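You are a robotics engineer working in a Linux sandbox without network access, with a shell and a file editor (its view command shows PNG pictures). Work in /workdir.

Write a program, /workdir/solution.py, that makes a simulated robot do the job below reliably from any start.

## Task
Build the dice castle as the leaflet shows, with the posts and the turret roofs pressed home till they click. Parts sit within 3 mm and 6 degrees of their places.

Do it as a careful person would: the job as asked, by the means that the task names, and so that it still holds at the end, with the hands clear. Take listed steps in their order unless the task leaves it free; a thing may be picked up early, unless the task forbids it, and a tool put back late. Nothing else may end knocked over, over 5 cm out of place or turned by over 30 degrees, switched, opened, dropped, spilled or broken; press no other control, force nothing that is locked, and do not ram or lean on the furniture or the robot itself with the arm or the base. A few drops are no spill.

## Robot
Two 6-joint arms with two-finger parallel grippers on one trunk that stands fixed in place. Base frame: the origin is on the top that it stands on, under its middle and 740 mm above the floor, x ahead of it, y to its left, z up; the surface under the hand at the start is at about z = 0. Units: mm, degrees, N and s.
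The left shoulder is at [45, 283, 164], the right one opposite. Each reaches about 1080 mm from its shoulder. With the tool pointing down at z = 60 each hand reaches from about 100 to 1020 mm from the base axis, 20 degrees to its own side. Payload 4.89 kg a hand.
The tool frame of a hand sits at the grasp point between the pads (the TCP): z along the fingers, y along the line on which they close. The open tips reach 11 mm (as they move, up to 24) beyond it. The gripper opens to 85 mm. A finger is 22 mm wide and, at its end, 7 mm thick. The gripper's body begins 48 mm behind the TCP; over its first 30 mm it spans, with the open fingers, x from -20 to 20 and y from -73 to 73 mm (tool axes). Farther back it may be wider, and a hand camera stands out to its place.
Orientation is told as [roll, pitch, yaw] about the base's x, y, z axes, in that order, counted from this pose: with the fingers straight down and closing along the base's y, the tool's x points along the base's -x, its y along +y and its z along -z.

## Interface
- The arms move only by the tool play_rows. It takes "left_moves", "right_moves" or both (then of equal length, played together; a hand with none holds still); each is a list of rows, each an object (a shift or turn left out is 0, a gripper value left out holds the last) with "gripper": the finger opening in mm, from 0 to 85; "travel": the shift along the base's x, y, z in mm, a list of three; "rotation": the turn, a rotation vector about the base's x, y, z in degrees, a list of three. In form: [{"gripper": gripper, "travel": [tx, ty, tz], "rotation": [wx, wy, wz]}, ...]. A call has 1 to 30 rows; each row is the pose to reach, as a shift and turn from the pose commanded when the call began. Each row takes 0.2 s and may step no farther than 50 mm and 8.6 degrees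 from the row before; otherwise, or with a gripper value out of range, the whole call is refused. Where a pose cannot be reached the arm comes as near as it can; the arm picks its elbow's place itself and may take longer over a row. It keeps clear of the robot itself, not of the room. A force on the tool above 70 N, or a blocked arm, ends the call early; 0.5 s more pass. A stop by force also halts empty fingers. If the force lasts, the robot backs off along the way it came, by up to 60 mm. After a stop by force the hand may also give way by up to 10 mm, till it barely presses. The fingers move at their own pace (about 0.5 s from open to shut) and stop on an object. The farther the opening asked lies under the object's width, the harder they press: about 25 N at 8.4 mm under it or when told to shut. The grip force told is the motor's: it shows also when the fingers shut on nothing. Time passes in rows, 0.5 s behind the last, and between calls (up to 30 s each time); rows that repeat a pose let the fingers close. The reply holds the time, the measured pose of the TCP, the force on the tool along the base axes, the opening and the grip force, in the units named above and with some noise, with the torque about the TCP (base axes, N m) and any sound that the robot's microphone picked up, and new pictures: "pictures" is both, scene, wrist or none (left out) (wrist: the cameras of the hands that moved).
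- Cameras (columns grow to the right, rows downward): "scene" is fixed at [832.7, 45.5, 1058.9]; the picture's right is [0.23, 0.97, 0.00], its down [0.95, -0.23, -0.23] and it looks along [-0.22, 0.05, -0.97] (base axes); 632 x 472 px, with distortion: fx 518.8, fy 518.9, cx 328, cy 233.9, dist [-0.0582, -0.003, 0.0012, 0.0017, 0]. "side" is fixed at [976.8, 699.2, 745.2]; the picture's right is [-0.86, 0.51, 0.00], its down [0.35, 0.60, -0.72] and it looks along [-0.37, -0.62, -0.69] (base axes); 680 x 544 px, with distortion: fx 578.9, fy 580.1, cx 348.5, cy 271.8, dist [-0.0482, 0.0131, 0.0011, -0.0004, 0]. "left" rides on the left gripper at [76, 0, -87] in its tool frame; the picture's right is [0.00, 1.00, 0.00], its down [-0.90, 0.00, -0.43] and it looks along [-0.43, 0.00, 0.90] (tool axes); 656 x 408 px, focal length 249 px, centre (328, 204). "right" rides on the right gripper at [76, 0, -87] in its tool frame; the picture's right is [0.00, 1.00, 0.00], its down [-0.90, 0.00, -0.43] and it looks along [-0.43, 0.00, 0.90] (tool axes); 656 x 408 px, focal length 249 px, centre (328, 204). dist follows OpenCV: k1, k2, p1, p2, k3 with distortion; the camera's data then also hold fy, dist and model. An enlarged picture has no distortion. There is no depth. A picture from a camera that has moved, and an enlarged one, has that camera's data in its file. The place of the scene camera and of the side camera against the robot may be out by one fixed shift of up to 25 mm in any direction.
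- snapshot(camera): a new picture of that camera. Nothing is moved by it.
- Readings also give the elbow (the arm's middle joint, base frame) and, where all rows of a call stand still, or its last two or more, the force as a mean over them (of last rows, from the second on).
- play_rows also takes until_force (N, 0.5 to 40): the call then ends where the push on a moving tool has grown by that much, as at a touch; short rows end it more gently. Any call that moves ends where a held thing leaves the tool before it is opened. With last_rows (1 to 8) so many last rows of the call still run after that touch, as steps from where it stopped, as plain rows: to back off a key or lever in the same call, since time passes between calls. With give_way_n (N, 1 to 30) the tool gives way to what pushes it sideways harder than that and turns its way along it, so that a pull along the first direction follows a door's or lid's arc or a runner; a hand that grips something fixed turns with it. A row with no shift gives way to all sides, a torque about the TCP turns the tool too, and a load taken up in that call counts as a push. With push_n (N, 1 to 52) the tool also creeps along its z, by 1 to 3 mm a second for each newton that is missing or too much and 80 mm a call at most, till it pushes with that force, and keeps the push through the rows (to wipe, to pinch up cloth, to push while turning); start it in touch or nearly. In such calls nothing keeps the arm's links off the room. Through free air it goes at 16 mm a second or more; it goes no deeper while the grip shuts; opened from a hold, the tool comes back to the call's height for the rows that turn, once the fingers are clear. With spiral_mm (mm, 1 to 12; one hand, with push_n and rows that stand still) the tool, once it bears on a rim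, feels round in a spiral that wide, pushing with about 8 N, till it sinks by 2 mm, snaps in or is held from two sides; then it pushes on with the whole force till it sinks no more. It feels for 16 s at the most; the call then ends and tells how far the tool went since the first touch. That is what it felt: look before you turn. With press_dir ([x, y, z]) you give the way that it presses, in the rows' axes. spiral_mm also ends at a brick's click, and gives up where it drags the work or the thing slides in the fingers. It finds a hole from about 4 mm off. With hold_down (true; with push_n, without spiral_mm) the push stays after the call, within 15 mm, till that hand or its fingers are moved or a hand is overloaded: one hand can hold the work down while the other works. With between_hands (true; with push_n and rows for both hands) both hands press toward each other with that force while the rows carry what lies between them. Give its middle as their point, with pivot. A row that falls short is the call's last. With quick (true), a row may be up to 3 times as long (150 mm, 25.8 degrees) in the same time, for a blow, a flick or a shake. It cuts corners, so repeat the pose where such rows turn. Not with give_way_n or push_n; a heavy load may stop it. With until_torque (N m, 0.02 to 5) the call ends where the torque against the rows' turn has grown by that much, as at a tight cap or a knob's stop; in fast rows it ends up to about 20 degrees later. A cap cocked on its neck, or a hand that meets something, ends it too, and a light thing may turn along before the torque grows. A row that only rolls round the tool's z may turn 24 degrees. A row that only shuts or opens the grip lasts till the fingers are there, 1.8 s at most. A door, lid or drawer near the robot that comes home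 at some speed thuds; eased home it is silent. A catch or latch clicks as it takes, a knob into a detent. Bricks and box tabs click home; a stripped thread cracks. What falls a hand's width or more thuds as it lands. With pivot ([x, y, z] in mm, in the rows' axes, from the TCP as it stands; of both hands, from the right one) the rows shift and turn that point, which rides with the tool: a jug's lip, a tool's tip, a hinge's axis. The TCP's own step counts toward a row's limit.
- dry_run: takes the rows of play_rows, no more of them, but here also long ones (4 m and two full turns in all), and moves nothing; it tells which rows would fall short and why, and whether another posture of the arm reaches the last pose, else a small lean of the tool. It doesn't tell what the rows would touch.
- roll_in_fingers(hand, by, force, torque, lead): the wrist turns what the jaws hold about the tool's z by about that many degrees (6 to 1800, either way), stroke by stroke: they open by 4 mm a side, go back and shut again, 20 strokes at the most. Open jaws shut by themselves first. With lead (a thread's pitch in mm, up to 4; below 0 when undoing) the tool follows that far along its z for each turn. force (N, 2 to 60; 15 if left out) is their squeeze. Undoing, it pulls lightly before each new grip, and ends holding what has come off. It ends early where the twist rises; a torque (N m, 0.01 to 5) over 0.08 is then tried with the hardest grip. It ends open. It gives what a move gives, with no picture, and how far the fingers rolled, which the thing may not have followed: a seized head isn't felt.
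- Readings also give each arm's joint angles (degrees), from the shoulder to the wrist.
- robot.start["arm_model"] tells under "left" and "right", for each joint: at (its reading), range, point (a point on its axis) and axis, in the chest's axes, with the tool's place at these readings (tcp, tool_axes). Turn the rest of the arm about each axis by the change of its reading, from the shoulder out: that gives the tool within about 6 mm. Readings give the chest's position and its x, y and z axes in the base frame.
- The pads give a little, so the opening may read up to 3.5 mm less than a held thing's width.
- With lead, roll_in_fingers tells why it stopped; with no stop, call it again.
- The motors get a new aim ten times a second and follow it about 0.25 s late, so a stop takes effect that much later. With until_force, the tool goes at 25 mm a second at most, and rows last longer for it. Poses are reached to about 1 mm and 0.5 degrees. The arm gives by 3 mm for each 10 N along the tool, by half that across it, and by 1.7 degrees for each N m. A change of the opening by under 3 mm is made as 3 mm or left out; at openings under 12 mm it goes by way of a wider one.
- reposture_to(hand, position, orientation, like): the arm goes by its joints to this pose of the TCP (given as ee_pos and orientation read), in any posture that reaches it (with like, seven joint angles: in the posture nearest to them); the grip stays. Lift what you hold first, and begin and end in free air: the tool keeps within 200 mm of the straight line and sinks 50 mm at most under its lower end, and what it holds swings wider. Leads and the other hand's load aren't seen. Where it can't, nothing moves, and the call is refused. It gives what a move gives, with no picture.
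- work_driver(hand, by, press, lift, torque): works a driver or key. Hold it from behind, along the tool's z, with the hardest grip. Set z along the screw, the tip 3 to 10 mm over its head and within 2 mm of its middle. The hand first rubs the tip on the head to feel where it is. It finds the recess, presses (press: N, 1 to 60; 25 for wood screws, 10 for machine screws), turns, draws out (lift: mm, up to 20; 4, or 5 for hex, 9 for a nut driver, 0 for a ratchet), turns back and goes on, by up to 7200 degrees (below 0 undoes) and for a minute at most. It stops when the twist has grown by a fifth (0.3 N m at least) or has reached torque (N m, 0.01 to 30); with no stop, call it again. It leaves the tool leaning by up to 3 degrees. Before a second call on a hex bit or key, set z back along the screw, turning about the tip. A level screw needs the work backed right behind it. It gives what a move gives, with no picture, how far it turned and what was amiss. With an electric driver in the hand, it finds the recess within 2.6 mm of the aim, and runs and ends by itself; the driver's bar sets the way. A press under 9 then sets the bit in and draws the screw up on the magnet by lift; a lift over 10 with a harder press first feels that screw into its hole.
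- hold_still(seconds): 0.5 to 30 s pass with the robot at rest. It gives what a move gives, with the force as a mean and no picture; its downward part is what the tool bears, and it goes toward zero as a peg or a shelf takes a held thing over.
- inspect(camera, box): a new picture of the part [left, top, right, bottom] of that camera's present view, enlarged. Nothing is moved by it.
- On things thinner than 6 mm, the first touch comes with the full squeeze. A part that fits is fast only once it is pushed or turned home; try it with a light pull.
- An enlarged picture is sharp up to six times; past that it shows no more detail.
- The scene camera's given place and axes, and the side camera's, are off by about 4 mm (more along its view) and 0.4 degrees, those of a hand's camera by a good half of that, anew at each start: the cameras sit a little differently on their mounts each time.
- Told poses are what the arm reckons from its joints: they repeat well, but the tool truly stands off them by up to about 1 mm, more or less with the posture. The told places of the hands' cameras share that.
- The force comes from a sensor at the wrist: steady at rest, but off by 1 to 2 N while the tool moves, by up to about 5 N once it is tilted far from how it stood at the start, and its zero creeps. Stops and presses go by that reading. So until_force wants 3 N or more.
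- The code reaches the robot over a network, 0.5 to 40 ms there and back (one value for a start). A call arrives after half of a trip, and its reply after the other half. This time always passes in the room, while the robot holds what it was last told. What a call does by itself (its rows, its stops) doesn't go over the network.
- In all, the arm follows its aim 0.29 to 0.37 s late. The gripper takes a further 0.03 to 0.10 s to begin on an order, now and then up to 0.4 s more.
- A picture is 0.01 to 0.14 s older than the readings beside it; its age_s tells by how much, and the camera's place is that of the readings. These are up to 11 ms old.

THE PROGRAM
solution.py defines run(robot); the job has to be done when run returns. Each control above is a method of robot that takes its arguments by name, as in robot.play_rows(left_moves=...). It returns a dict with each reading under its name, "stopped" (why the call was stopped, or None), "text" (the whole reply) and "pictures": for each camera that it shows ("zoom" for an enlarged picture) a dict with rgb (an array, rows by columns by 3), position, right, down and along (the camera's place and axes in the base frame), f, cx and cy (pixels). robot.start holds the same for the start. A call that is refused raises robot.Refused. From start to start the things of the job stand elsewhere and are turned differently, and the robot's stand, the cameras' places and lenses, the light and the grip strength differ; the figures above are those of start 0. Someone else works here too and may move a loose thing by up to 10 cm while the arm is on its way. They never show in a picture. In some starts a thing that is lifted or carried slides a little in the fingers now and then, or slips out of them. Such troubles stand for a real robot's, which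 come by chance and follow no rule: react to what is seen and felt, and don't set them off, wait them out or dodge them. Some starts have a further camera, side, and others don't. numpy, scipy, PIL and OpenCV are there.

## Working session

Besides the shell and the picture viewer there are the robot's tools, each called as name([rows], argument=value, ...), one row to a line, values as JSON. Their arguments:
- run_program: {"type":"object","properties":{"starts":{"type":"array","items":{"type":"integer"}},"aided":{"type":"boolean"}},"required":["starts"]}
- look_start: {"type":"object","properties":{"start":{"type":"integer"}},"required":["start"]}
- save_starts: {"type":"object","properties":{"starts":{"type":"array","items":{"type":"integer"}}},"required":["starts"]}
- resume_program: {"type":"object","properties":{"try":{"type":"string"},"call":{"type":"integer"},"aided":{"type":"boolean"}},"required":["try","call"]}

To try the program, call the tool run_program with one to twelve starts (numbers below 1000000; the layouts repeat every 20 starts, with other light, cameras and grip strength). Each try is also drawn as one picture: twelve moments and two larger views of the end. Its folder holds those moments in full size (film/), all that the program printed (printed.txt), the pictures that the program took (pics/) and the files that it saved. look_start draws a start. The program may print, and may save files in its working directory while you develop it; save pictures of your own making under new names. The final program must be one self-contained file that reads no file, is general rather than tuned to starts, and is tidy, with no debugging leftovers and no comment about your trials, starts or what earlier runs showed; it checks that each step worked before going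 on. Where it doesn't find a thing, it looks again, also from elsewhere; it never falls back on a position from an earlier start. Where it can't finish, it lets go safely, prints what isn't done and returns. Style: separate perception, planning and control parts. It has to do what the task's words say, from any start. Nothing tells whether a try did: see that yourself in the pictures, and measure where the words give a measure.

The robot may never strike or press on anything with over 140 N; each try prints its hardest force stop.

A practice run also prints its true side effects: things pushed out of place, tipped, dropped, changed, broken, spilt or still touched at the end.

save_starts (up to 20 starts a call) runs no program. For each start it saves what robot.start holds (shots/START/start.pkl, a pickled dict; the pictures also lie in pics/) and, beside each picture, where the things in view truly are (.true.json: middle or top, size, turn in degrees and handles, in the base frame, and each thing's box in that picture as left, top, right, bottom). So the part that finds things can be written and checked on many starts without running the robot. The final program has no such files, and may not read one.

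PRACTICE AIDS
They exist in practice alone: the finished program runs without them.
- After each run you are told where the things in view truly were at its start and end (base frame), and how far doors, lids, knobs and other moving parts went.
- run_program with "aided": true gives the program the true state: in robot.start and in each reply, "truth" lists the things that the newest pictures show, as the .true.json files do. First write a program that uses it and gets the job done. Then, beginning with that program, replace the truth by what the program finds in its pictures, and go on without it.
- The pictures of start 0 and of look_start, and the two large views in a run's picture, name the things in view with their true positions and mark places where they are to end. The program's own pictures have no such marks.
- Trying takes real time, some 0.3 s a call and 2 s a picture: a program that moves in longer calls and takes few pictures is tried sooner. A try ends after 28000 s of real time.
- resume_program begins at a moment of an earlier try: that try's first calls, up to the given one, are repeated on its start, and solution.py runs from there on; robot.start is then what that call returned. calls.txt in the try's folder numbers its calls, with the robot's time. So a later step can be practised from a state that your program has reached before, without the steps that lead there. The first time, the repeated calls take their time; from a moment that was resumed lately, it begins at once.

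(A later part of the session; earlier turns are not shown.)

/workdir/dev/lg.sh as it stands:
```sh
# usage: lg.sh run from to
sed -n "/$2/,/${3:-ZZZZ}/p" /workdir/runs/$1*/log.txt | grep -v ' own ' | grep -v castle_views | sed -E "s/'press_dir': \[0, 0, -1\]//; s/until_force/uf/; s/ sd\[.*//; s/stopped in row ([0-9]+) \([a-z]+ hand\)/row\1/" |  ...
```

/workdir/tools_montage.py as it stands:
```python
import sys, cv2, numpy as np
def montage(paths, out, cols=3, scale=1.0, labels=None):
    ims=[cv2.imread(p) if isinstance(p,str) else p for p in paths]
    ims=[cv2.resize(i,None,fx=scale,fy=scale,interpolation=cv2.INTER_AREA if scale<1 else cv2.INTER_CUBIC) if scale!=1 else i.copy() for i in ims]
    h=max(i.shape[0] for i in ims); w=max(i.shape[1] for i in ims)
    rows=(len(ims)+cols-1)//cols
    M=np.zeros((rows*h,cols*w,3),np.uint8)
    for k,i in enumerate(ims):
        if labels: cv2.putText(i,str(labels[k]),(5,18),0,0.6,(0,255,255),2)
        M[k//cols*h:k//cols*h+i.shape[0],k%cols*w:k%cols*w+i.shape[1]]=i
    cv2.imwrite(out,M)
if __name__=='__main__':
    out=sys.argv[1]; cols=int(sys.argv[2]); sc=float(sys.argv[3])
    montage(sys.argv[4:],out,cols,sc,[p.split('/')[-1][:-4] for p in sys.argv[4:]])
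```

```bash
cd /workdir; cat src/c_kit.py src/g_choose.py
```

```text
# ======================================================================================
# The kit: its parts, where the leaflet puts them, and how each can be held
# ======================================================================================
# A part's origin is the point that comes to rest on its seat; z is up, x is toward the tray.

CORNERS = [(-36, -36), (-36, 36), (36, -36), (36, 36)]
SOCKETS = [(132.3, -47, 12), (132.3, 47, 12)]
BASE_HEIGHT, POCKET_DEPTH, MAT_THICKNESS = 14, 10, 6
POST_HEIGHT, LOW_WALL, HIGH_WALL, TURRET_HEIGHT, STAND_HEIGHT = 112, 100, 111, 18, 62
LEAFLET_WIDTH, LEAFLET_LENGTH, LEAFLET_LEAN, LEAFLET_FOOT = 420, 300, 60, 7


def base_shape():
    heights = (-BASE_HEIGHT, 9.8)
    solids = [box((-50, 50), (-52, 52), (-BASE_HEIGHT, 0)), box((132.3, 137), (-52, 52), heights),
              box((50, 137), (-52, 52), (-BASE_HEIGHT, -9), "felt")]
    for x, y, z in SOCKETS:
        solids += [box((50, 137), (y, np.sign(y) * 52), heights), lathe([(9, -BASE_HEIGHT), (9, z)], x=x, y=y)]
    return Shape(solids, [square(25.5)] + [square(5.2, *at) for at in CORNERS] + [circle(3.3, *at) for at in SOCKETS])


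def post_shape():
    solids = [box((-4, 4), (-4, 4), (0, POST_HEIGHT)),
              Solid(np.vstack([square(5), square(5, z=-8.5), square(4, z=-10)]), "grey"),
              lathe([(3.7, POST_HEIGHT), (3.7, 114.5), (1.6, 120)])]
    grooves = ((2, 0), (2, POST_HEIGHT - 3.5), (2.9, POST_HEIGHT))
    rib = np.array([(x, y, z) for groove, z in grooves for x in (groove, 8) for y in (groove, 8)])
    return Shape(solids + [Solid(rib * (i, j, 1), "grey") for i in (-1, 1) for j in (-1, 1)])


def wall_shape(height, gate=0, prints=()):
    def sheet(left, right, foot, top):
        outline = [(x, z) for x in (-1.5, 1.5) for z in (foot or 2, top)] + [(x, foot) for x in (-0.5, 0.5)]
        return slab(outline, (left, right), "pale")
    legs = [sheet(side * 20, side * 31.5, 0, gate) for side in (-1, 1)] if gate else []
    marks = [Solid(np.array([(x, side * y, z) for x in (-1.7, 1.7) for side in (-1, 1) for y, z in outline]), paint)
             for paint, outline in prints]
    return Shape([sheet(-31.5, 31.5, gate, height)] + legs + marks)


def baffle_shape(drop, paint):
    outlines = [[(-5, 0), (5, 0), (5, 11), (-5, 11)],
                [(-5, 0), (-2, 0), (-2, -10), (-4.2, -12.6), (-5, -12.6)],
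                [(2, 0), (5, 0), (5, -drop - 3.3), (2, -drop - 1.9)],
                [(5, -drop), (5, -drop - 3.3), (38, -drop - 15.4), (38, -drop - 18.7)]]
    return Shape([slab(outline, (-27, 27), paint) for outline in outlines])


def ring_shape():
    solids = []
    for x, y in CORNERS:
        solids += [lathe([(11, 0), (11, TURRET_HEIGHT)], x=x, y=y),
                   lathe([(3.3, TURRET_HEIGHT), (3.3, 23), (2, 25)], x=x, y=y)]
    pieces = [((-36, 36), (0, 12))] + [((middle - 4, middle + 4), (12, 18)) for middle in (-16, 0, 16)]
    for across, (along, heights) in itertools.product(((-43, -34), (34, 43)), pieces):
        solids += [box(along, across, heights), box(across, along, heights)]
    return Shape(solids)


def roof_shape():
    return Shape([lathe([(11.5, 0), (11.5, 10)], "red"), lathe([(12.5, 10), (1.3, 33.2)], "red")], [circle(3.8)])


def banner_shape():
    flag = [(x, y, z) for x in (-2.5, 2.5) for y, z in ((0, 28), (9.6, 35.7), (-9.6, 35.7), (9.6, 60), (-9.6, 60))]
    return Shape([lathe([(3, 0), (3, -10.8), (1.6, -12)], "yellow"), lathe([(2, 14.2), (2, 64)], "yellow"),
                  lathe([(5.6, 0), (6.5, 0.8), (6.5, 13.3), (5.6, 14.2)], "yellow"), Solid(np.array(flag), "blue")])


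def on_leaflet(across, up):
    """Points of the leaflet's leaning board, from the table under the middle of its lower edge."""
    lean = np.radians(LEAFLET_LEAN)
    return np.multiply.outer(across, Y) + np.multiply.outer(up, (-np.cos(lean), 0, np.sin(lean))) + LEAFLET_FOOT * Z


def leaflet_shape():
    corners = on_leaflet(np.array([-0.5, -0.5, 0.5, 0.5]) * LEAFLET_WIDTH, np.array([0, 1, 0, 1]) * LEAFLET_LENGTH)
    return Shape([Solid(np.vstack([corners, corners - 3 * X]), "paper")], skin_step=8)


# Where a part can be held: the middle between the pads, the line on which they close, the part's width there,
# the best direction for the fingers to point in, and how far the tips may reach beyond the middle (best first).
Grip = collections.namedtuple("Grip", "middle closing width pointing depths")


class Kind:
    """A sort of thing.

    lies: the directions that can point down when it lies loose; turns: how many turns about z leave it the same;
    grips: best first; holder: what it may stand in; sways: whether it leans in there; rights: the lean from which
    it rights itself when let go.
    """

    def __init__(self, name, shape, lies, turns=1, grips=(), holder=None, sways=False, rights=0):
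        self.name, self.shape, self.turns, self.grips = name, shape, turns, grips
        self.paint, self.holder = shape.solids[0].paint, holder and Shape([holder])
        self.rests = [(align(unit(down), -Z), shape) for down in lies]
        if holder:
            self.rests.append((np.eye(4), Shape(shape.solids + [holder], shape.holes)))
        self.sways, self.rights = sways, rights
        self.is_slender, self.is_round = bool(holder) and len(lies) == 1, turns > 4
        self.symmetries = [turn(Z, 360 * i / turns) for i in range(turns)]


def wall_kind(name, height, **features):
    grips = [Grip((0, 0, height - 10), X, 3, -Z, (10,)), Grip((0, 0, 45), Y, 63, X, (8, 0.6))]
    return Kind(name, wall_shape(height, **features), [X], 2, grips, box((-5, 5), (-36, 36), (0, 16), "pale"), True)


def baffle_kind(paint, drop):
    grips = [Grip((0, 0, 3), X, 10, -Z, (8,)), Grip((8, 0, -drop), Y, 54, -X, (6, 0)),
             Grip((28, 0, -drop - 12.4), unit((0.42, 0, 0.91)), 3, unit((-0.91, 0, 0.42)), (6,))]
    lies = [(-np.sin(angle), 0, -np.cos(angle)) for angle in np.radians([30, 45, 60, 74, 90, 180, 210, 235])]
    return Kind(paint + " baffle", baffle_shape(drop, paint), lies + [Y, -Y], 1, grips, STAND_PLATE)


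STAND_PLATE = box((-1.5, 1.5), (-31.5, 31.5), (-STAND_HEIGHT, 0), "pale")
STAND = Kind("stand", Shape([STAND_PLATE]), [-Z], 2)
LEAFLET = Kind("leaflet", leaflet_shape(), [-Z])
BASE = Kind("base", base_shape(), [-Z])
RAMP = Kind("ramp", Shape([slab([(25, 0), (25, 11), (-20, 40), (-25, 40), (-25, 0)], (-25, 25), "brown")]),
            [-Z, -X, Y, -Y, (29, 0, 45)], 1,
            [Grip((-8, 0, 22), Y, 50, -Z, (8, 3)), Grip((0, 0, 8), X, 50, -Z, (5,)),
             Grip((-20, 0, 20), Z, 40, X, (4,))])
POST = Kind("post", post_shape(), [X], 4, [Grip((0, 0, z), Y, 16, -Z, (12, 5, 0)) for z in (100, 65, 30)],
            box((-10, 10), (-10, 10), (-10, 0), "pale"))
GATE = wall_kind("gate wall", LOW_WALL, gate=36,
                 prints=[("blue", [(0, 54.5), (9, 66), (9, 83)]), ("grey", [(22, 36), (22, 42.5)])])
PLAIN = wall_kind("plain wall", LOW_WALL)
WINDOW = wall_kind("window wall", HIGH_WALL, prints=[("grey", [(6.5, 57), (6.5, 82), (4.6, 86.5), (0, 88.5)])])
ORANGE, YELLOW = baffle_kind("orange", 35.4), baffle_kind("yellow", 11.6)
RING = Kind("ring", ring_shape(), [-Z, Z], 4, [Grip((38.5, 0, 10), X, 9, -Z, (7,))])
ROOF = Kind("roof", roof_shape(), [-Z, (23.2, 0, 11.2)], 24, [Grip((0, 0, 10), Y, 25, -Z, (7, 4, 2))], rights=28)
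BANNER = Kind("banner", banner_shape(), [X], 2,
              [Grip((0, 0, 54), X, 5, -Z, (11,)), Grip((0, 0, 9), Y, 13, X, (5,)), Grip((0, 0, 50), Y, 20, X, (3,))],
              lathe([(9, -12), (9, 0)], "pale"))


class Thing:
    holder = None       # the Thing that it stands in
    examined = False    # whether it has been looked at from close by

    def __init__(self, kind, pose, shape=None):
        self.kind, self.pose, self.shape = kind, pose, shape or kind.shape

    @property
    def centre(self):
        return apply(self.pose, self.shape.centre)

    def __iter__(self):
        return iter((self.shape, self.pose))


# A part's seat in the base's frame, the kind of part that guides it there, how far it slides down from its first
# contact, and whether it clicks home.
Step = collections.namedtuple("Step", "kind seat guide travel clicks", defaults=(False,))
STEPS = [
    Step(RAMP, shift(z=-POCKET_DEPTH), BASE, POCKET_DEPTH),
    *(Step(POST, shift(x, y), BASE, 10, True) for x, y in CORNERS),
    Step(PLAIN, shift(-36), POST, 120), Step(GATE, shift(36), POST, 120),
    *(Step(WINDOW, shift(y=y) @ turn(Z, 90), POST, 120) for y in (-36, 36)),
    Step(ORANGE, shift(35.7, 0, LOW_WALL) @ turn(Z, 180), POST, 74),
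    Step(YELLOW, shift(-35.7, 0, LOW_WALL), POST, 50),
    Step(RING, shift(z=POST_HEIGHT), POST, 8),
    *(Step(ROOF, shift(x, y, POST_HEIGHT + TURRET_HEIGHT), RING, 7, True) for x, y in CORNERS),
    *(Step(BANNER, shift(*socket), BASE, 12) for socket in SOCKETS),
]


# ======================================================================================
# Planning: how to hold a part, how to get it to its seat, and where to look from
# ======================================================================================

Hold = collections.namedtuple("Hold", "width opening tool cost")        # tool: the tool's pose in the part's frame
Reach = collections.namedtuple("Reach", "side hold pose cost")          # pose: the part's, as the hand meets it
HOVER = 55      # how far from a grip the hand stops to look
LIFT = 25       # how far a part is drawn straight up when taken


@functools.lru_cache(maxsize=None)
def holds(kind):
    """Every way to hold a part: each grip at each lean and depth, with the camera on either side."""
    found = []
    for (rank, grip), lean, side in itertools.product(enumerate(kind.grips), range(-165, 181, 15), (1, -1)):
        opening = int(np.clip(grip.width + 14, 28, 85))
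        pointing, closing = apply(turn(grip.closing, lean), grip.pointing), side * np.asarray(grip.closing)
        for shallow, depth in enumerate(grip.depths):
            tool = frame(grip.middle + (depth - fingertip(grip.width)) * pointing,
                         np.column_stack([np.cross(closing, pointing), closing, pointing]))
            if hand_shape(opening).clearance(apply(inverse(tool), kind.shape.skin), 5) > 4:
                found.append(Hold(grip.width, opening, tool, rank + 0.4 * shallow + 0.1 * abs(lean) / 90))
    return found


def lean_cost(tool):
    return (np.degrees(np.arccos(np.clip(-tool[..., 2, 2], -1, 1))) / 55) ** 2


def posture_cost(room, body):
    """Straining postures cost more; one that may touch the leaflet is the last resort."""
    brush = room.brush(body)
    strain = max(abs(body.angles[5]) - 100, 0) / 100 + max(45 - body.angles[2], 0) / 30
    return strain + (0.15 * brush if brush < 8 else 12 + 0.3 * brush if brush < 45 else np.inf)


class Meetings:
    """The ways in which the hands can meet a part at a pose (or its twins), to take it or to leave it there.

    Swivels are the turns about the vertical that the closing fingers may give a part that is taken.
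    """

    def __init__(self, room, bodies, kind, pose, rise, swivels=(0,), preferred=None):
        self.room, self.bodies, self.kind, self.pose, self.rise = room, bodies, kind, pose, rise
        twins = [pose @ symmetry for symmetry in kind.symmetries]
        if kind.is_round and abs(pose[2, 2]) < 0.9:         # a round thing on its side is held with y level
            twins = [pose @ turn(Z, np.degrees(np.arctan2(pose[2, 1], pose[2, 0])) + half) for half in (0, 180)]
        centre = apply(pose, kind.shape.centre)
        self.poses = np.array([nudged(twin, np.array([0, 0, 0, 0, 0, angle]), centre)
                               for angle in swivels for twin in twins])
        self.swivels = np.repeat(swivels, len(twins))
        self.costs = np.array([lean_cost(self.poses @ hold.tool) for hold in holds(kind)])
        self.costs += (self.swivels != 0) * 1.5 + np.abs(self.swivels) / 30
        if preferred is not None:
            self.costs += [0.002 * gap_between(twin, preferred)[1] for twin in self.poses]
        self._best = {}

    def bound(self, index):
        return self.costs[index].min()

    def best(self, side, index):
        """The cheapest Reach for a hand with the hold of that number, or None."""
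        if (side, index) not in self._best:
            best, hold = None, holds(self.kind)[index]
            for twin in np.argsort(self.costs[index]):
                if best and self.costs[index, twin] > best.cost - 0.2:
                    break
                tool = self.poses[twin] @ hold.tool
                if tool[2, 2] < 0.1 and not (self.swivels[twin] and self._fouls(hold, tool)):
                    cost = self.costs[index, twin] + self.effort(side, hold, tool)
                    best = Reach(side, hold, self.poses[twin], cost) if cost < (best.cost if best else np.inf) else best
            self._best[side, index] = best
        return self._best[side, index]

    def _fouls(self, hold, tool):
        return hand_shape(hold.opening).clearance(apply(inverse(tool) @ self.pose, self.kind.shape.skin), 4) < 3

    def effort(self, side, hold, tool):
        """The cost of the posture; infinite unless the open hand can come and go and the part can rise freely."""
        if self.room.gap_of(hand_shape(hold.width), tool, 2) < 1.4:
            return np.inf
        costs = []
        for opening, stop in ((hold.opening, tool), (hold.opening, tool @ shift(z=-HOVER)),
                              (hold.width, shift(z=self.rise) @ tool), (hold.width, shift(z=self.rise / 2) @ tool),
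                              (hold.opening, tool @ shift(z=-12)), (hold.opening, tool @ shift(z=-30))):
            body = self.bodies[side].holding(opening).at(stop)
            gap = self.room.gap(body, 6) if body else 0
            if gap < 1.4:
                return np.inf
            costs.append(posture_cost(self.room, body) + 0.08 * (6 - gap))
        return max(costs)


Plan = collections.namedtuple("Plan", "cost take give receive leave stopover", defaults=(None,) * 4)


def cost_of(plan):
    return plan.cost if plan else np.inf


def plan_carry(source, target, limit=np.inf):
    """One hand takes the part and leaves it at the target."""
    best, options = None, holds(source.kind)
    bounds = [hold.cost + source.bound(index) + target.bound(index) for index, hold in enumerate(options)]
    for index, side in itertools.product(np.argsort(bounds), source.bodies):
        if bounds[index] >= (best.cost if best else limit):
            break
        take = source.best(side, index)
        leave = take and target.best(side, index)
        if leave and (cost := take.cost + leave.cost + take.hold.cost) < (best.cost if best else limit):
            best = Plan(cost, take, leave=leave)
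    return best


def plan_regrip(source, target, limit):
    """One hand puts the part down on a free spot of the mat, at best such that it can be carried on to the target."""
    best, uncertain = None, 9       # the cost that is expected where the way on takes more than that
    meetings = lambda pose: Meetings(source.room, source.bodies, source.kind, pose, source.rise)
    for release, rest in itertools.islice(stopovers(source.kind, source.pose, source.room), 64):
        if first := plan_carry(source, meetings(release), limit - 2):
            onward = min(cost_of(plan_carry(meetings(rest), target, min(limit - 2 - first.cost, uncertain))), uncertain)
            if first.cost + onward + 2 < limit:
                best = first._replace(cost=first.cost + onward + 2, stopover=rest)
                limit = best.cost - 1
                if best.cost < 5:
                    break
    return best


def free_spots(room, near, radius):
    """Spots of the mat with room for a thing, those that are freest and nearest first."""
    spots = np.array([room.mat.spot(x, y) for x in (-0.4, 0, 0.4) for y in np.linspace(-0.75, 0.75, 11)])
    freedom = np.minimum(room.tree.query(spots)[0] - radius, 70)
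    merits = freedom - 0.1 * np.linalg.norm(spots - near, axis=1)
    return [spots[index] for index in np.argsort(-merits) if freedom[index] > 12]


def set_on(spot, shape, pose):
    """The pose with these axes in which a shape touches the spot's level, centred over it."""
    pose = frame(axes=pose[:3, :3])
    return shift(*spot - (*apply(pose, shape.centre)[:2], apply(pose, shape.vertices)[:, 2].min())) @ pose


def stopovers(kind, pose, room):
    """Where a part may be let go to rest upright, or as it does now: pairs of its poses before and after."""
    rests = [rest for rest, shape in kind.rests if shape is kind.shape]
    likeness = lambda rest: max((pose @ symmetry)[2, :3] @ rest[2, :3] for symmetry in kind.symmetries)
    rests = [rest for rest in rests if rest[2, 2] > 0.99 > likeness(rest)] + [max(rests, key=likeness)]
    for spot, rest in itertools.product(free_spots(room, pose[:3, 3], kind.shape.radius), rests):
        lean = turn(Y, kind.rights if rest[2, 2] > 0.99 else 0)
        for heading in range(0, 360, 45):
            yield tuple(set_on(spot, kind.shape, turn(Z, heading) @ axes) for axes in (lean @ rest, rest))


Push = collections.namedtuple("Push", "cost side start slide")      # start: the tool's pose, RUN_UP short of the thing
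RUN_UP = 7


def plan_push(room, bodies, thing):
    """How shut fingers can slide a hemmed-in thing to where it can be gripped, or at least lies freer; or None."""
    skin, options = apply(thing.pose, thing.shape.skin), []
    for azimuth, distance in itertools.product(range(0, 360, 15), (20, 35, 55)):
        slide = distance * bearing(azimuth, 0)
        gap = min(room.gap_of(thing.shape, shift(*share * slide + 3 * Z) @ thing.pose, 2) for share in (0.3, 0.6, 1))
        stays_on = room.mat.height(thing.centre + slide, -10) >= room.mat.height(thing.centre)
        if gap > 0.5 and stays_on and (push := push_along(room, bodies, thing, slide)):
            there = Meetings(room, bodies, thing.kind, shift(*slide) @ thing.pose, LIFT)
            freedom = min(room.tree.query(skin + slide)[0].min(), 45)
            cost = push.cost + min(cost_of(plan_carry(there, there)), 60) + 0.02 * distance - 0.2 * freedom
            options.append(push._replace(cost=cost))
    return min(options, key=cost_of, default=None)


def push_along(room, bodies, thing, slide):
    """The easiest Push, aimed at a thing's middle, that slides it so far; or None."""
    skin, way, options = apply(thing.pose, thing.shape.skin), unit(slide), []
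    height = max(skin[:, 2].min(), room.mat.height(skin, 25).max()) + 1.5 + fingertip(0)
    for roll in range(0, 360, 90):
        middle = shift(*thing.centre[:2], height) @ turn(Z, np.degrees(np.arctan2(way[1], way[0])) + roll) @ HAND_DOWN
        tools = (shift(*-back * way) @ middle for back in range(120, -1, -2))
        touch = next((tool for tool in tools if hand_shape(0).clearance(apply(inverse(tool), skin), 5) < 1), middle)
        tools = [shift(*offset) @ touch for offset in np.linspace(-RUN_UP * way, slide, 5)]
        for side, body in bodies.items():
            path = [body.holding(0).at(tool) for tool in tools]
            if all(path) and min(room.gap(stop, 3) for stop in path) > 1.4:
                options.append(Push(max(posture_cost(room, stop) for stop in path), side, tools[0], slide))
    return min(options, key=cost_of, default=None)


def plan_handover(source, target):
    """One hand takes the part and hands it to the other in free air, which leaves it at the target."""
    kind, bodies = source.kind, source.bodies
    reaches = lambda meetings: sorted(filter(None, itertools.starmap(
        meetings.best, itertools.product(bodies, range(len(holds(kind)))))), key=lambda r: r.cost + r.hold.cost)
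    pairs = [(take.cost + take.hold.cost + leave.cost + leave.hold.cost, take, leave)
             for take, leave in itertools.product(reaches(source)[:60], reaches(target)[:60]) if take.side != leave.side]
    for cost, take, leave in sorted(pairs, key=lambda pair: pair[0])[:400]:
        for symmetry in kind.symmetries:
            giving = take.hold._replace(tool=symmetry @ take.hold.tool)
            pose = hands_agree(giving, leave.hold) and meeting_pose(source.room, bodies, take.side, giving, leave)
            if isinstance(pose, np.ndarray):
                return Plan(cost + 3, take, take._replace(pose=pose @ symmetry), leave._replace(pose=pose), leave)
    return None


def hands_agree(giving, taking):
    """Whether two hands can hold a part together, and come and go, without touching."""
    if angle_between(giving.tool[:3, 2], taking.tool[:3, 2]) < 70:
        return False
    stages = [(giving.width, 0, taking.opening, 20), (giving.width, 0, taking.opening, 0),
              (giving.width, 0, taking.width, 0), (giving.opening, 0, taking.width, 0),
              (giving.opening, 20, taking.width, 0)]
    return all(hand_shape(first).clearance(apply(shift(z=a) @ inverse(giving.tool) @ taking.tool @ shift(z=-b),
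                                                 hand_shape(second).skin), 10) > 6.5 for first, a, second, b in stages)


def meeting_pose(room, bodies, side, giving, leave):
    """A part's pose in free air at which both hands can hold it, coming from above and from their own sides."""
    a, b = -giving.tool[:3, 2], -leave.hold.tool[:3, 2]
    across = unit(a - b)
    up = unit(a + b + 1e-3 * giving.tool[:3, 0])
    upright = frame(axes=np.array([np.cross(across, up), across, up]))
    options, spots = [], [room.mat.spot(x, y, 270) for x in (0, 0.7) for y in (0, -0.25, 0.25)]
    for spot, heading, lean in itertools.product(spots, (0, 30, -30, 60, -60), (0, -30, 30, -60)):
        pose = shift(*spot) @ turn(Y, lean) @ turn(Z, heading + (0 if side == "left" else 180)) @ upright
        pair = [[bodies[hand].holding(hold.opening).at(pose @ hold.tool @ shift(z=-back)) for back in (0, HOVER)]
                for hand, hold in ((side, giving), (leave.side, leave.hold))]
        every = pair[0] + pair[1]
        if all(every) and all(room.gap(body, 25) > 24 for body in every) and pair[0][0].gap_to(pair[1][0], 5) > 2:
            options.append((sum(posture_cost(room, body) + lean_cost(body.tool) for body in every), len(options), pose))
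    return min(options)[2] if options else None


def viewpoints(body, mount, target, directions, distances):
    """Postures (the easiest first) that put the camera at these directions and distances from a target.

    The target then shows in the part of the picture that the fingers leave free.
    """
    options = []
    for (rank, direction), (step, distance) in itertools.product(enumerate(directions), enumerate(distances)):
        for dip, roll in itertools.product((4, 15, 26), range(0, 360, 30)):
            camera = shift(*(target + distance * direction)) @ align(Z, -direction) @ turn(Z, roll) @ turn(X, -dip)
            tool = camera @ inverse(mount)
            angles = body.kinematics.reach(tool) if tool[2, 2] < 0.1 else None
            if angles is not None:
                cost = lean_cost(tool) + stride(body.angles, angles) / 700 + 0.3 * (rank + step) + abs(dip - 15) / 40
                options.append((cost, len(options), angles))
    return (body.bent(angles) for _, _, angles in sorted(options))


def bearing(azimuth, elevation):
    return apply(turn(Z, azimuth) @ turn(Y, -elevation), X)
```

```bash
cd /workdir; cat dev/hooks.py dev/trace.py dev/ed.py; W=230 sh dev/lg.sh 022_start22 "STEP 13" "STEP 14" | head -120
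```

```text
import pickle, time, sys, os, json
sys.path.insert(0,'/workdir')
_T0=time.time()
_LOG=open('log.txt','a')
def log(*a):
    print(f"[{time.time()-_T0:5.0f}]",*a,file=_LOG,flush=True)
_NAMED={}
for _n,_v in list(globals().items()):
    if isinstance(_v,Kind):
        _NAMED[_n]=_v; _NAMED[_n+'.shape']=_v.shape
        if _v.holder: _NAMED[_n+'.holder']=_v.holder; _NAMED[_n+'.standing']=_v.rests[-1][1]
_IDS={id(v):k for k,v in _NAMED.items()}
_CLASSES={n:v for n,v in list(globals().items()) if isinstance(v,type) and v.__module__==Thing.__module__}
class _P(pickle.Pickler):
    def persistent_id(self,o):
        if isinstance(o,type) and _CLASSES.get(o.__name__) is o: return 'class:'+o.__name__
        if type(o).__name__=='Link': return 'link'
        return _IDS.get(id(o))
    def reducer_override(self,o):
        if type(o) is View:
            return object.__new__,(View,),{**{k:v for k,v in o.__dict__.items() if k not in('entries','open_pixels')},'_slopes':{}}
        if type(o) is Shape:
            return object.__new__,(Shape,),{k:v for k,v in o.__dict__.items() if k not in('edges','skin')}
        return NotImplemented
class _U(pickle.Unpickler):
    link=None
    def persistent_load(self,k):
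        if k=='link': return self.link
        return _CLASSES[k[6:]] if k.startswith('class:') else _NAMED[k]
def dump(o,p):
    with open(p,'wb') as f: _P(f).dump(o)
def load(p,link=None):
    u=_U(open(p,'rb')); u.link=link; return u.load()
cv2.setNumThreads(1)

# ---- dev tracing: logs calls, fits and truth; saves states for resume_program ----
import traceback
exec(open('/workdir/dev/dbg2.py').read().split('def survey_views')[0])
_N=[0]; _PIC=[0]; _TRUTH=[None]; _ON=[True]
NAMES={'dice ramp':'ramp','battlement ring':'ring','corner post':'post','turret roof':'roof'}
_ocall=Link.call
def _call(self,name,**a):
    _N[0]+=1
    try: r=_ocall(self,name,**a)
    except Setback as e:
        log('REFUSED',name,e); raise
    if r.get('truth'): _TRUTH[0]=r['truth']
    if name!='inspect':
        side='left' if 'left_moves' in a else 'right'
        opts={k:v for k,v in a.items() if not k.endswith('_moves')}
        extra=[l for l in r['text'].split('\n') if not l.startswith(('left_','right_','t:','chest','left joints','right joints')) and l.strip()]
        if opts or extra:
            log(f"  #{_N[0]} t{r.get('t')} {side[0]} {opts} pos{r.get(side+'_ee_pos')} F{r.get(side+'_wrist_force')} w{r.get(side+'_width')}",' / '.join(extra).replace('the force on the tool changed by as much as was asked','TOUCH').split('; the commanded pose')[0][:260],r.get('sound',r.get('sounds','')))
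    return r
Link.call=_call
_ofit=Fit.__init__
def _fit(self,group,unc,views,others=(),*a,**k):
    _ofit(self,group,unc,views,others,*a,**k)
    who=sys._getframe(1).f_code.co_name
    if who in('_sightings','find_leaflet','calibrate','_place_leaflet') or not _ON[0]: return
    g=[tuple(m) for m in group]; shape=g[0][0]
    name=next((v.name for v in _NAMED.values() if isinstance(v,Kind) and (v.shape is shape or v.rests[-1][1] is shape)),'?')
    c=apply(self.pose,shape.centre); tw=twist_between(g[0][1],self.pose,apply(g[0][1],shape.centre))
    if name=='base' and len(views)==1 and unc[0,0]<1.5: 
        log(f"    own sup{self.support:.2f} d{np.round(tw,1)}"); return
    _PIC[0]+=1
    sd=np.sqrt(np.diag(self.covariance))
    log(f"   fit{_PIC[0]} {who} {name} v{len(views)} sup{self.support:.2f} d{np.round(tw,1)} sd{np.round(sd,1)}")
    if len(views)<=3:
        moved=[(s,self.motion@p) for s,p in g]
        ims=[overlay(v,moved+[tuple(o) for o in others if np.linalg.norm(apply(tuple(o)[1],tuple(o)[0].centre)-c)<130]) for v in views]
        cv2.imwrite(f'fit{_PIC[0]:03d}.jpg',np.hstack(ims),[1,80])
Fit.__init__=_fit
def save_state(B,label):
    dump((B,_N[0],{k:v for k,v in B.crew.link.readings.items() if k not in('pictures','truth')},B.crew.link.clicks),f'state_{label}.pkl'); log(f'STATE {label} call {_N[0]} t {B.crew.link.readings["t"]}')
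def builder_for(robot):
    if robot.start['t']>0:
        B,n,*more=load(open('/workdir/dev/resume.txt').read().strip(),Link(robot)); _N[0]=n
        B.crew.link.clicks=more[1] if more else B.scene.clicks_due
        return B,True
    return Builder(robot),False
def truth_near(thing):
    c=[t for t in _TRUTH[0] or [] if NAMES.get(t['name'],t['name'])==thing.kind.name]
    if not c: return None
    t=min(c,key=lambda t:np.linalg.norm(t['centre']-thing.centre))
    return f"truth-model {np.round(t['centre']-thing.centre,1)} tilt {t.get('tilt')} turn {t.get('turn')}"
np.set_printoptions(suppress=True,linewidth=200)

def edit(p,*pairs):
    p='/workdir/src/'+p if '/' not in p else p
    s=open(p).read()
    for a,b in pairs:
        if isinstance(a,tuple):
            i=s.index(a[0]); j=s.index(a[1],i+1) if a[1] else len(s); s=s[:i]+b+s[j:]
        else:
            assert s.count(a)==1,(p,a,s.count(a))
            s=s.replace(a,b)
    open(p,'w').write(s)
[  837] STEP 13 roof
[  845]   search ['roof'] 3 views -> [('[486.4 -43.9  21.3] rpy[169.4  64.6  71.5]', 'truth-model [ 230.4 -109.2   -0.3] tilt 115 turn None')]
[  845]    saved search 148
[  850]   plan roof [486.4 -43.9  21.3] rpy[169.4  64.6  71.5] truth-model [ 230.4 -109.2   -0.3] tilt 115 turn None 3.6 l55w25>l60
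[  858]    fit149 grasp roof v1 sup0.99 d[ 0.3  0.   0.4 -0.2  0.7  0.3]
[  860]   #478 t994.8 l {'uf': 5} pos[483.9, -71.0, 30.8] F[1.2, 2.5, 0.7] w39.7  
[  873]    fit153 sight_load roof v2 sup0.72 d[ 1.2 -0.4  0.2  0.4  0.7  0.2]
[  877]    fit157 sight_load roof v2 sup0.74 d[ 0.1  0.1 -0.4 -0.2  0.2 -0.1]
[  879]   #489 t1016.2 l {'uf': 6} pos[536.1, 88.1, 172.1] F[-2.1, -1.0, -4.9] w24.3 row10: TOUCH 
[  881]   #490 t1017.5 l {} pos[535.4, 88.2, 171.7] F[-1.5, -1.4, 3.4] w24.3 heard: pop 
[  882]   #491 t1018.7 l {} pos[535.5, 88.6, 170.4] F[-1.5, -1.1, 10.6] w24.3 heard: snap 
[  884]   #492 t1019.9 l {} pos[535.1, 88.8, 169.9] F[0.4, -2.1, 16.6] w24.3 heard: pop, pop 
[  898]    fit161 <lambda> roof v2 sup0.92 d[-0.  -0.   0.   0.   0.   0.4]
[  904]   #506 t1042.0 r {'uf': 3} pos[547.2, 70.7, 206.8] F[-0.2, -0.6, 1.2] w0.0 row12: TOUCH 
[  908]   #508 t1044.5 r {} pos[547.0, 70.7, 206.5] F[0.0, -0.8, 14.5] w0.0 heard: snap 
[  910]   #510 t1047.0 r {} pos[546.7, 70.0, 206.3] F[0.6, 1.4, 26.3] w0.0 heard: pop 
[  912]   #511 t1048.2 r {} pos[546.4, 70.2, 206.3] F[0.4, -0.3, 31.2] w0.0 heard: snap 
[  914]   #513 t1050.3 r {} pos[547.3, 70.5, 225.2] F[-0.1, -0.7, 0.2] w0.0 heard: pop 
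[  917]   #516 t1055.7 r {'uf': 3} pos[546.9, 70.9, 206.9] F[-0.1, -0.3, 1.4] w0.0 row12: TOUCH 
[  920]   #518 t1058.1 r {} pos[546.4, 70.8, 206.5] F[0.4, -0.9, 14.5] w0.0 heard: snap 
[  929]   #525 t1066.4 r {} pos[545.9, 70.7, 225.6] F[0.1, -1.0, 0.1] w0.0 heard: pop 
[  932]   #528 t1071.8 r {'uf': 3} pos[547.3, 70.8, 206.6] F[-0.1, -0.2, 1.5] w0.0 row12: TOUCH 
[  936]   #530 t1074.3 r {} pos[547.0, 70.8, 206.3] F[0.1, -0.5, 14.5] w0.0 heard: snap 
[  944]   #536 t1081.3 r {} pos[547.9, 72.6, 225.7] F[-0.1, -0.7, -0.1] w0.0 heard: pop 
[  947]   #539 t1086.6 r {'uf': 3} pos[547.3, 71.9, 206.8] F[-0.3, -0.5, 1.2] w0.0 row11: TOUCH 
[  953]   #542 t1090.3 r {} pos[547.1, 72.0, 206.4] F[-0.3, -0.7, 20.4] w0.0 heard: snap 
[  959]   #546 t1094.9 r {} pos[546.7, 71.8, 225.5] F[0.0, -0.6, 0.3] w0.0 heard: pop 
[  962]   #549 t1100.4 r {'uf': 3} pos[547.1, 71.3, 206.7] F[-0.2, -0.6, 1.4] w0.0 row12: TOUCH 
[  966]   #551 t1102.9 r {} pos[546.3, 71.2, 206.4] F[0.4, -0.5, 14.7] w0.0 heard: snap 
[  972]   #556 t1108.7 r {} pos[545.5, 71.9, 225.3] F[-0.1, -0.3, 0.2] w0.0 heard: pop 
[  975]   #559 t1114.1 r {'uf': 3} pos[547.1, 71.4, 206.7] F[-0.3, -0.6, 1.3] w0.0 row12: TOUCH 
[  980]   #562 t1117.8 r {} pos[546.5, 71.2, 206.3] F[-0.5, -0.6, 20.4] w0.0 heard: snap 
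[  990]   #568 t1124.8 r {} pos[545.7, 70.8, 225.5] F[-0.1, -0.5, 0.2] w0.0 heard: pop 
[  993]   #571 t1130.3 r {'uf': 3} pos[546.7, 71.6, 206.9] F[-0.1, -0.5, 1.1] w0.0 row12: TOUCH 
[  996]   #573 t1132.8 r {} pos[546.3, 71.6, 206.5] F[-0.1, -0.4, 14.3] w0.0 heard: snap 
[ 1002]   #578 t1138.6 r {} pos[546.8, 71.6, 225.8] F[0.1, -0.1, 0.7] w0.0 heard: pop 
[ 1004]   #581 t1144.0 r {'uf': 3} pos[547.6, 71.1, 206.8] F[-0.2, -0.5, 1.4] w0.0 row12: TOUCH 
[ 1007]   #583 t1146.5 r {} pos[547.1, 71.1, 206.6] F[0.4, -0.6, 14.6] w0.0 heard: snap 
[ 1014]   #589 t1153.5 r {} pos[547.8, 72.7, 225.4] F[-0.2, -0.3, 0.0] w0.0 heard: pop 
[ 1016]   #592 t1158.9 r {'uf': 3} pos[547.3, 71.5, 206.9] F[-0.4, -0.7, 1.3] w0.0 row12: TOUCH 
[ 1019]   #594 t1161.4 r {} pos[546.9, 71.5, 206.6] F[0.1, -0.6, 14.2] w0.0 heard: snap 
[ 1029]   #602 t1170.9 r {} pos[547.2, 73.0, 225.0] F[-0.3, -0.7, 0.3] w0.0 heard: pop 
[ 1031]   #605 t1176.4 r {'uf': 3} pos[546.9, 71.4, 206.7] F[-0.5, -0.2, 1.2] w0.0 row12: TOUCH 
[ 1034]   #607 t1178.8 r {} pos[546.4, 71.4, 206.3] F[0.4, -0.4, 14.5] w0.0 heard: snap 
[ 1040]   #612 t1184.6 r {} pos[546.4, 72.6, 225.8] F[-0.4, -0.4, 0.2] w0.0 heard: pop 
[ 1043]   #615 t1190.1 r {'uf': 3} pos[547.4, 72.3, 206.6] F[-0.1, -0.6, 1.1] w0.0 row12: TOUCH 
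[ 1047]   #618 t1193.8 r {} pos[547.0, 72.3, 206.4] F[-0.7, -1.0, 20.2] w0.0 heard: snap 
[ 1052]   #622 t1198.4 r {} pos[547.2, 72.3, 225.1] F[-0.2, 0.1, 0.2] w0.0 heard: pop 
[ 1055]   #625 t1203.9 r {'uf': 3} pos[546.9, 71.3, 206.8] F[-0.3, -0.5, 1.5] w0.0 row12: TOUCH 
[ 1058]   #627 t1206.4 r {} pos[546.4, 71.2, 206.5] F[-0.2, -0.4, 14.8] w0.0 heard: snap 
[ 1066]   #633 t1213.4 r {} pos[547.1, 72.8, 225.8] F[-0.1, -0.3, 0.3] w0.0 heard: pop 
[ 1069]   #636 t1218.8 r {'uf': 3} pos[547.4, 71.3, 206.9] F[-0.3, -0.3, 1.3] w0.0 row11: TOUCH 
[ 1072]   #638 t1221.2 r {} pos[546.9, 71.1, 206.5] F[0.4, -0.4, 14.9] w0.0 heard: snap 
[ 1082]   #645 t1229.6 r {} pos[548.4, 71.5, 225.4] F[-0.2, -0.3, 0.1] w0.0 heard: pop 
[ 1085]   #648 t1235.1 r {'uf': 3} pos[547.8, 70.7, 206.9] F[-0.1, -0.3, 1.2] w0.0 row12: TOUCH 
[ 1088]   #650 t1237.6 r {} pos[547.4, 70.8, 206.7] F[0.3, -0.3, 14.6] w0.0 heard: snap 
[ 1091]   #652 t1240.1 r {} pos[547.3, 71.1, 206.4] F[-0.9, -1.4, 28.7] w0.0 heard: pop 
[ 1093]   #653 t1241.3 r {} pos[547.2, 70.4, 206.2] F[0.0, 0.6, 29.4] w0.0 heard: snap 
[ 1098]   #657 t1245.9 r {} pos[548.1, 72.5, 225.3] F[0.0, -0.3, 0.5] w0.0 heard: pop 
[ 1101]   #660 t1251.3 r {'uf': 3} pos[547.0, 71.0, 206.6] F[0.2, -0.2, 1.5] w0.0 row12: TOUCH 
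[ 1104]   #662 t1253.8 r {} pos[546.7, 70.9, 206.3] F[0.3, -0.5, 15.2] w0.0 heard: snap 
[ 1115]   #670 t1265.1 r {'uf': 3} pos[546.8, -0.8, 206.9] F[-0.6, -0.4, 1.3] w0.0 row11: TOUCH 
[ 1120]   #673 t1268.8 r {} pos[546.7, -0.7, 206.4] F[-1.1, -1.0, 21.2] w0.0 heard: snap 
[ 1130]   #680 t1279.3 r {'uf': 3} pos[619.0, 71.0, 180.8] F[-0.6, -0.4, 1.1] w0.0 row12: TOUCH 
[ 1136]   #683 t1283.0 r {} pos[618.7, 70.9, 180.7] F[-1.0, -0.9, 19.8] w0.0 heard: snap 
[ 1137]    truth-model [ 193.2 -129.  -152.6] tilt 115 turn None clicks 6
[ 1137] STATE 14 call 684 t 1283.8
[ 1137] STEP 14 roof
```

```bash
cd /workdir; W=330 sh dev/lg.sh 022_start27 "STEP 14" "STEP 15" | head -30; cat dev/dbg2.py | head -70; cat dev/data.py | head -40
```

```text
[  910] STEP 14 roof
[  914]   #506 t1004.7 r {} pos[497.9, 134.5, 222.6] F[-1.8, -5.2, 2.7] w38.9 right hand out of reach, approached as far as the arm can: row 5 (row 5: the arm would meet the other arm; short by 10.0 mm and 4.0 degrees) 
[  914] REFUSED play_rows the robot refused a call: row 1 steps farther than a row can; nothing moved
[  914] PRINT Setback: the robot refused a call: row 1 steps farther than a row can; nothing moved
[  914]    at call < _call < play < follow < park < travel < aim < look_round < _views_round < search_near < examine < choose < fetch < mount < _mount < persist
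[  914] STATE 14a1 call 507 t 1004.7
[  927]   search ['roof'] 3 views -> [('[ 669.9 -203.2   21.4] rpy[-163.9   64.  -135.8]', 'truth-model [-0.4  0.5 -0.4] tilt 115 turn None')]
[  927]    saved search 154
[  940]   plan roof [ 669.9 -203.2   21.4] rpy[-163.9   64.  -135.8] truth-model [-0.4  0.5 -0.4] tilt 115 turn None 5.8 r25w25_r62
[  947]    fit155 grasp roof v1 sup0.92 d[ 1.1 -0.1  0.8 -0.1 -0.6  0.7]
[  949]   #519 t1049.1 r {'uf': 5} pos[686.3, -194.7, 36.2] F[0.2, 1.1, 0.2] w38.9  
[  959]   #523 t1061.5 r {'uf': 4} pos[665.7, -245.5, 30.1] F[-1.9, -0.2, 1.3] w24.4 the right forearm leant on something, up to 21 N / row11: TOUCH 
[  960]   #524 t1062.8 r {} pos[665.8, -245.4, 30.6] F[-2.2, -0.4, 1.4] w38.9 the right forearm leant on something, up to 9 N 
[  962]   #525 t1064.3 r {} pos[631.3, -279.1, 55.8] F[-1.9, 0.2, 0.4] w38.9 the right forearm leant on something, up to 10 N 
[  971]   search ['roof'] 3 views -> [('[ 674.6 -237.7    6.1] rpy[-0.2 -0.   7.1]', 'truth-model [-0.5  1.6  0.3] tilt 0 turn None')]
[  971]    saved search 156
[  971]   plan roof [ 674.6 -237.7    6.1] rpy[-0.2 -0.   7.1] truth-model [-0.5  1.6  0.3] tilt 0 turn None 0.2 r0w25>r0
[  975]    fit157 grasp roof v1 sup0.89 d[-0.2  0.6  0.5  0.4 -0.  -0.6]
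[  977]   #535 t1091.3 r {'uf': 5} pos[674.5, -237.3, 33.7] F[0.0, -0.6, 1.0] w38.9  
[  987]    fit161 sight_load roof v2 sup0.84 d[-0.8  1.2 -0.4 -0.   0.6 -0. ]
[  992]    fit165 sight_load roof v2 sup0.81 d[ 0.   0.2 -0.5  0.2  0.4 -0. ]
[  995]   #545 t1111.4 r {'uf': 6} pos[619.8, 47.1, 179.2] F[-0.3, -0.3, 1.8] w24.4 heard: pop / row11: TOUCH 
[  999]   #548 t1115.2 r {} pos[619.1, 47.0, 177.8] F[0.0, -0.2, 19.0] w24.4 heard: snap, snap 
[ 1005]    fit169 <lambda> roof v2 sup0.92 d[ 0.2  0.1  0.2 -0.2  0.8  0.7]
[ 1005]    truth-model [-0.2 -0.5  0.4] tilt 0 turn None clicks 7
[ 1005] STATE 15 call 553 t 1119.7
[ 1005] STEP 15 roof
import time,sys
sys.path.insert(0,'/workdir')
from tools_montage import montage
def rpy(r,p,y): return frame(axes=Rotation.from_euler('xyz',[r,p,y],degrees=True).as_matrix())@HAND_DOWN
def at(p,r=0,pi=0,y=0): return shift(*p)@rpy(r,pi,y)
def overlay(view,items,gamma=.8,scale=1):
    items=[tuple(i) for i in items]
    im=np.uint8(255*(view.rgb[...,::-1]/255.)**gamma).copy()
    if scale!=1: im=cv2.resize(im,None,fx=scale,fy=scale,interpolation=cv2.INTER_CUBIC)
    for k,(shape,pose) in enumerate(items):
        m=EdgeMatches(shape,pose,view,[i for j,i in enumerate(items) if j!=k],3000)
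        if m.count==0: continue
        m.search(5)
        ok=np.any((np.abs(m.offsets)<1.6)&(m.strength>.1),axis=1)
        for p,o in zip(m.pixels,ok): cv2.circle(im,tuple(int(round(((v+.5)*scale-.5)*16)) for v in p),8,(0,255,0) if o else (255,0,255),-1,cv2.LINE_AA,4)
    return im
def describe(P): return f"{np.round(P[:3,3],1)} rpy{np.round(Rotation.from_matrix(P[:3,:3]).as_euler('xyz',degrees=True),1)}"
COL=dict(brown=(19,69,139),red=(0,0,255),pale=(255,255,255),orange=(0,140,255),yellow=(0,220,220),blue=(255,0,0),grey=(128,128,128),felt=(255,0,255),mat=(0,120,0),wood=(140,140,0))
def classes(v): return np.uint8(np.clip(sum(v.paint(n)[...,None]*np.float32(c) for n,c in COL.items()),0,255)*(.5+.5*v.open_pixels[...,None]))
def survey_views(s):
    L=pickle.load(open(f'/workdir/runs/007_start{s}/log.pkl','rb'))[:-1]
    mats={h:mat_colour([l['pic'] for l in L if l['cam']==h]) for h in('left','right')}
    V=[]
    for l in L:
        h=l['cam']; T=at(l['st'][h+'_ee_pos'],*l['st'][h+'_orientation'])
        v=View(l['pic'],told(l['pic']),mats[h],[(hand_shape(85,False),T)]); v.side=h; v.tool=T; V.append(v)
    return V
NAMES={'dice ramp':'ramp','battlement ring':'ring','corner post':'post','turret roof':'roof'}
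def check(things,s):
    """Only what is wrong or missing."""
    T=truth_of(s); out=[]; cnt=collections.Counter(t.kind.name for t in things); errs=[]
    for x in T:
        name=NAMES.get(x['name'],x['name']); c=[t for t in things if t.kind.name==name]
        if not c: out.append('MISSING '+name); continue
        t=min(c,key=lambda t:np.linalg.norm(x['centre']-t.centre)); e=t.centre-x['centre']; tilt=angle_between(t.pose[:3,2],Z)
        errs.append(np.linalg.norm(e))
        if np.linalg.norm(e)>3.5 or abs(tilt-x['tilt'])>6: out.append(f"{name} e{np.round(e).astype(int)} t{tilt:.0f}/{x['tilt']}")
    out+=[f'{k.name} x{cnt[k.name]}' for k,n in collections.Counter(s.kind for s in STEPS).items() if k is not BASE and cnt[k.name]!=n]
    print(s,len(things),'med %.1f'%np.median(errs),' | '.join(out))
class FakeRobot:
    """Kinematic stand-in: rows are reached exactly; pictures are blank."""
    class Refused(Exception): pass
    def __init__(self,s):
        self.start=pickle.load(open(f'/workdir/shots/{s}/start.pkl','rb')); self.st=dict(self.start); self.n=0; self.t=0
    def pose(self,h): return at(self.st[h+'_ee_pos'],*self.st[h+'_orientation'])
    def play_rows(self,left_moves=None,right_moves=None,**o):
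        self.st=dict(self.st); self.n+=1
        for h,rows in(('left',left_moves),('right',right_moves)):
            if not rows: continue
            assert len(rows)<=30
            P0=P=self.pose(h)
            for r in rows:
                Q=turn(r['rotation'])@P0; Q[:3,3]=P0[:3,3]+r['travel']
                mm,dg=gap_between(P,Q); assert mm<=50 and dg<=8.6,(mm,dg); P=Q
                if 'gripper' in r: self.st[h+'_width']=r['gripper']
            self.t+=.5+.2*len(rows)
            self.st[h+'_ee_pos']=P[:3,3]; self.st[h+'_orientation']=Rotation.from_matrix((P@HAND_DOWN)[:3,:3]).as_euler('xyz',degrees=True)
        self.st['t']=self.t; self.st['stopped']=None
        return self.st
    def inspect(self,camera,box): return {'pictures':{'zoom':self.start['pictures'][camera]}}

def why(M,side,hold,pose,sc):
    tool=pose@hold.tool; room=M.room; out=[]
    def culprit(body):
        c={}
        for t in sc.things()+[sc.leaflet]:
            if np.linalg.norm(t.centre-apply(pose,M.kind.shape.centre))<3: continue
            c[t.kind.name]=min(c.get(t.kind.name,9),Room(sc.mat,None,[t]).gap(body,6))
        if Room(sc.mat,None,[]).gap(body,6)<1.4: return 'table/self'
        k=min(c,key=c.get); return k
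import pickle,json,glob
def told(c): return frame(c['position'],np.column_stack([c['right'],c['down'],c['along']]))
def truth_of(s):
    T={}
    for f in glob.glob(f'/workdir/shots/{s%20}/pics/*.true.json'):
        for t in json.load(open(f))['things']: T[(t['name'],tuple(t['centre']))]=t
    return list(T.values())
def offset_of(s):
    g=[t for t in truth_of(s) if t['name']=='plain wall'][0]['centre']; return np.array([round((g[0]-501)/50)*50,round((g[1]-275)/50)*50,0.])
STARTS=[0]+list(range(2,20))
```

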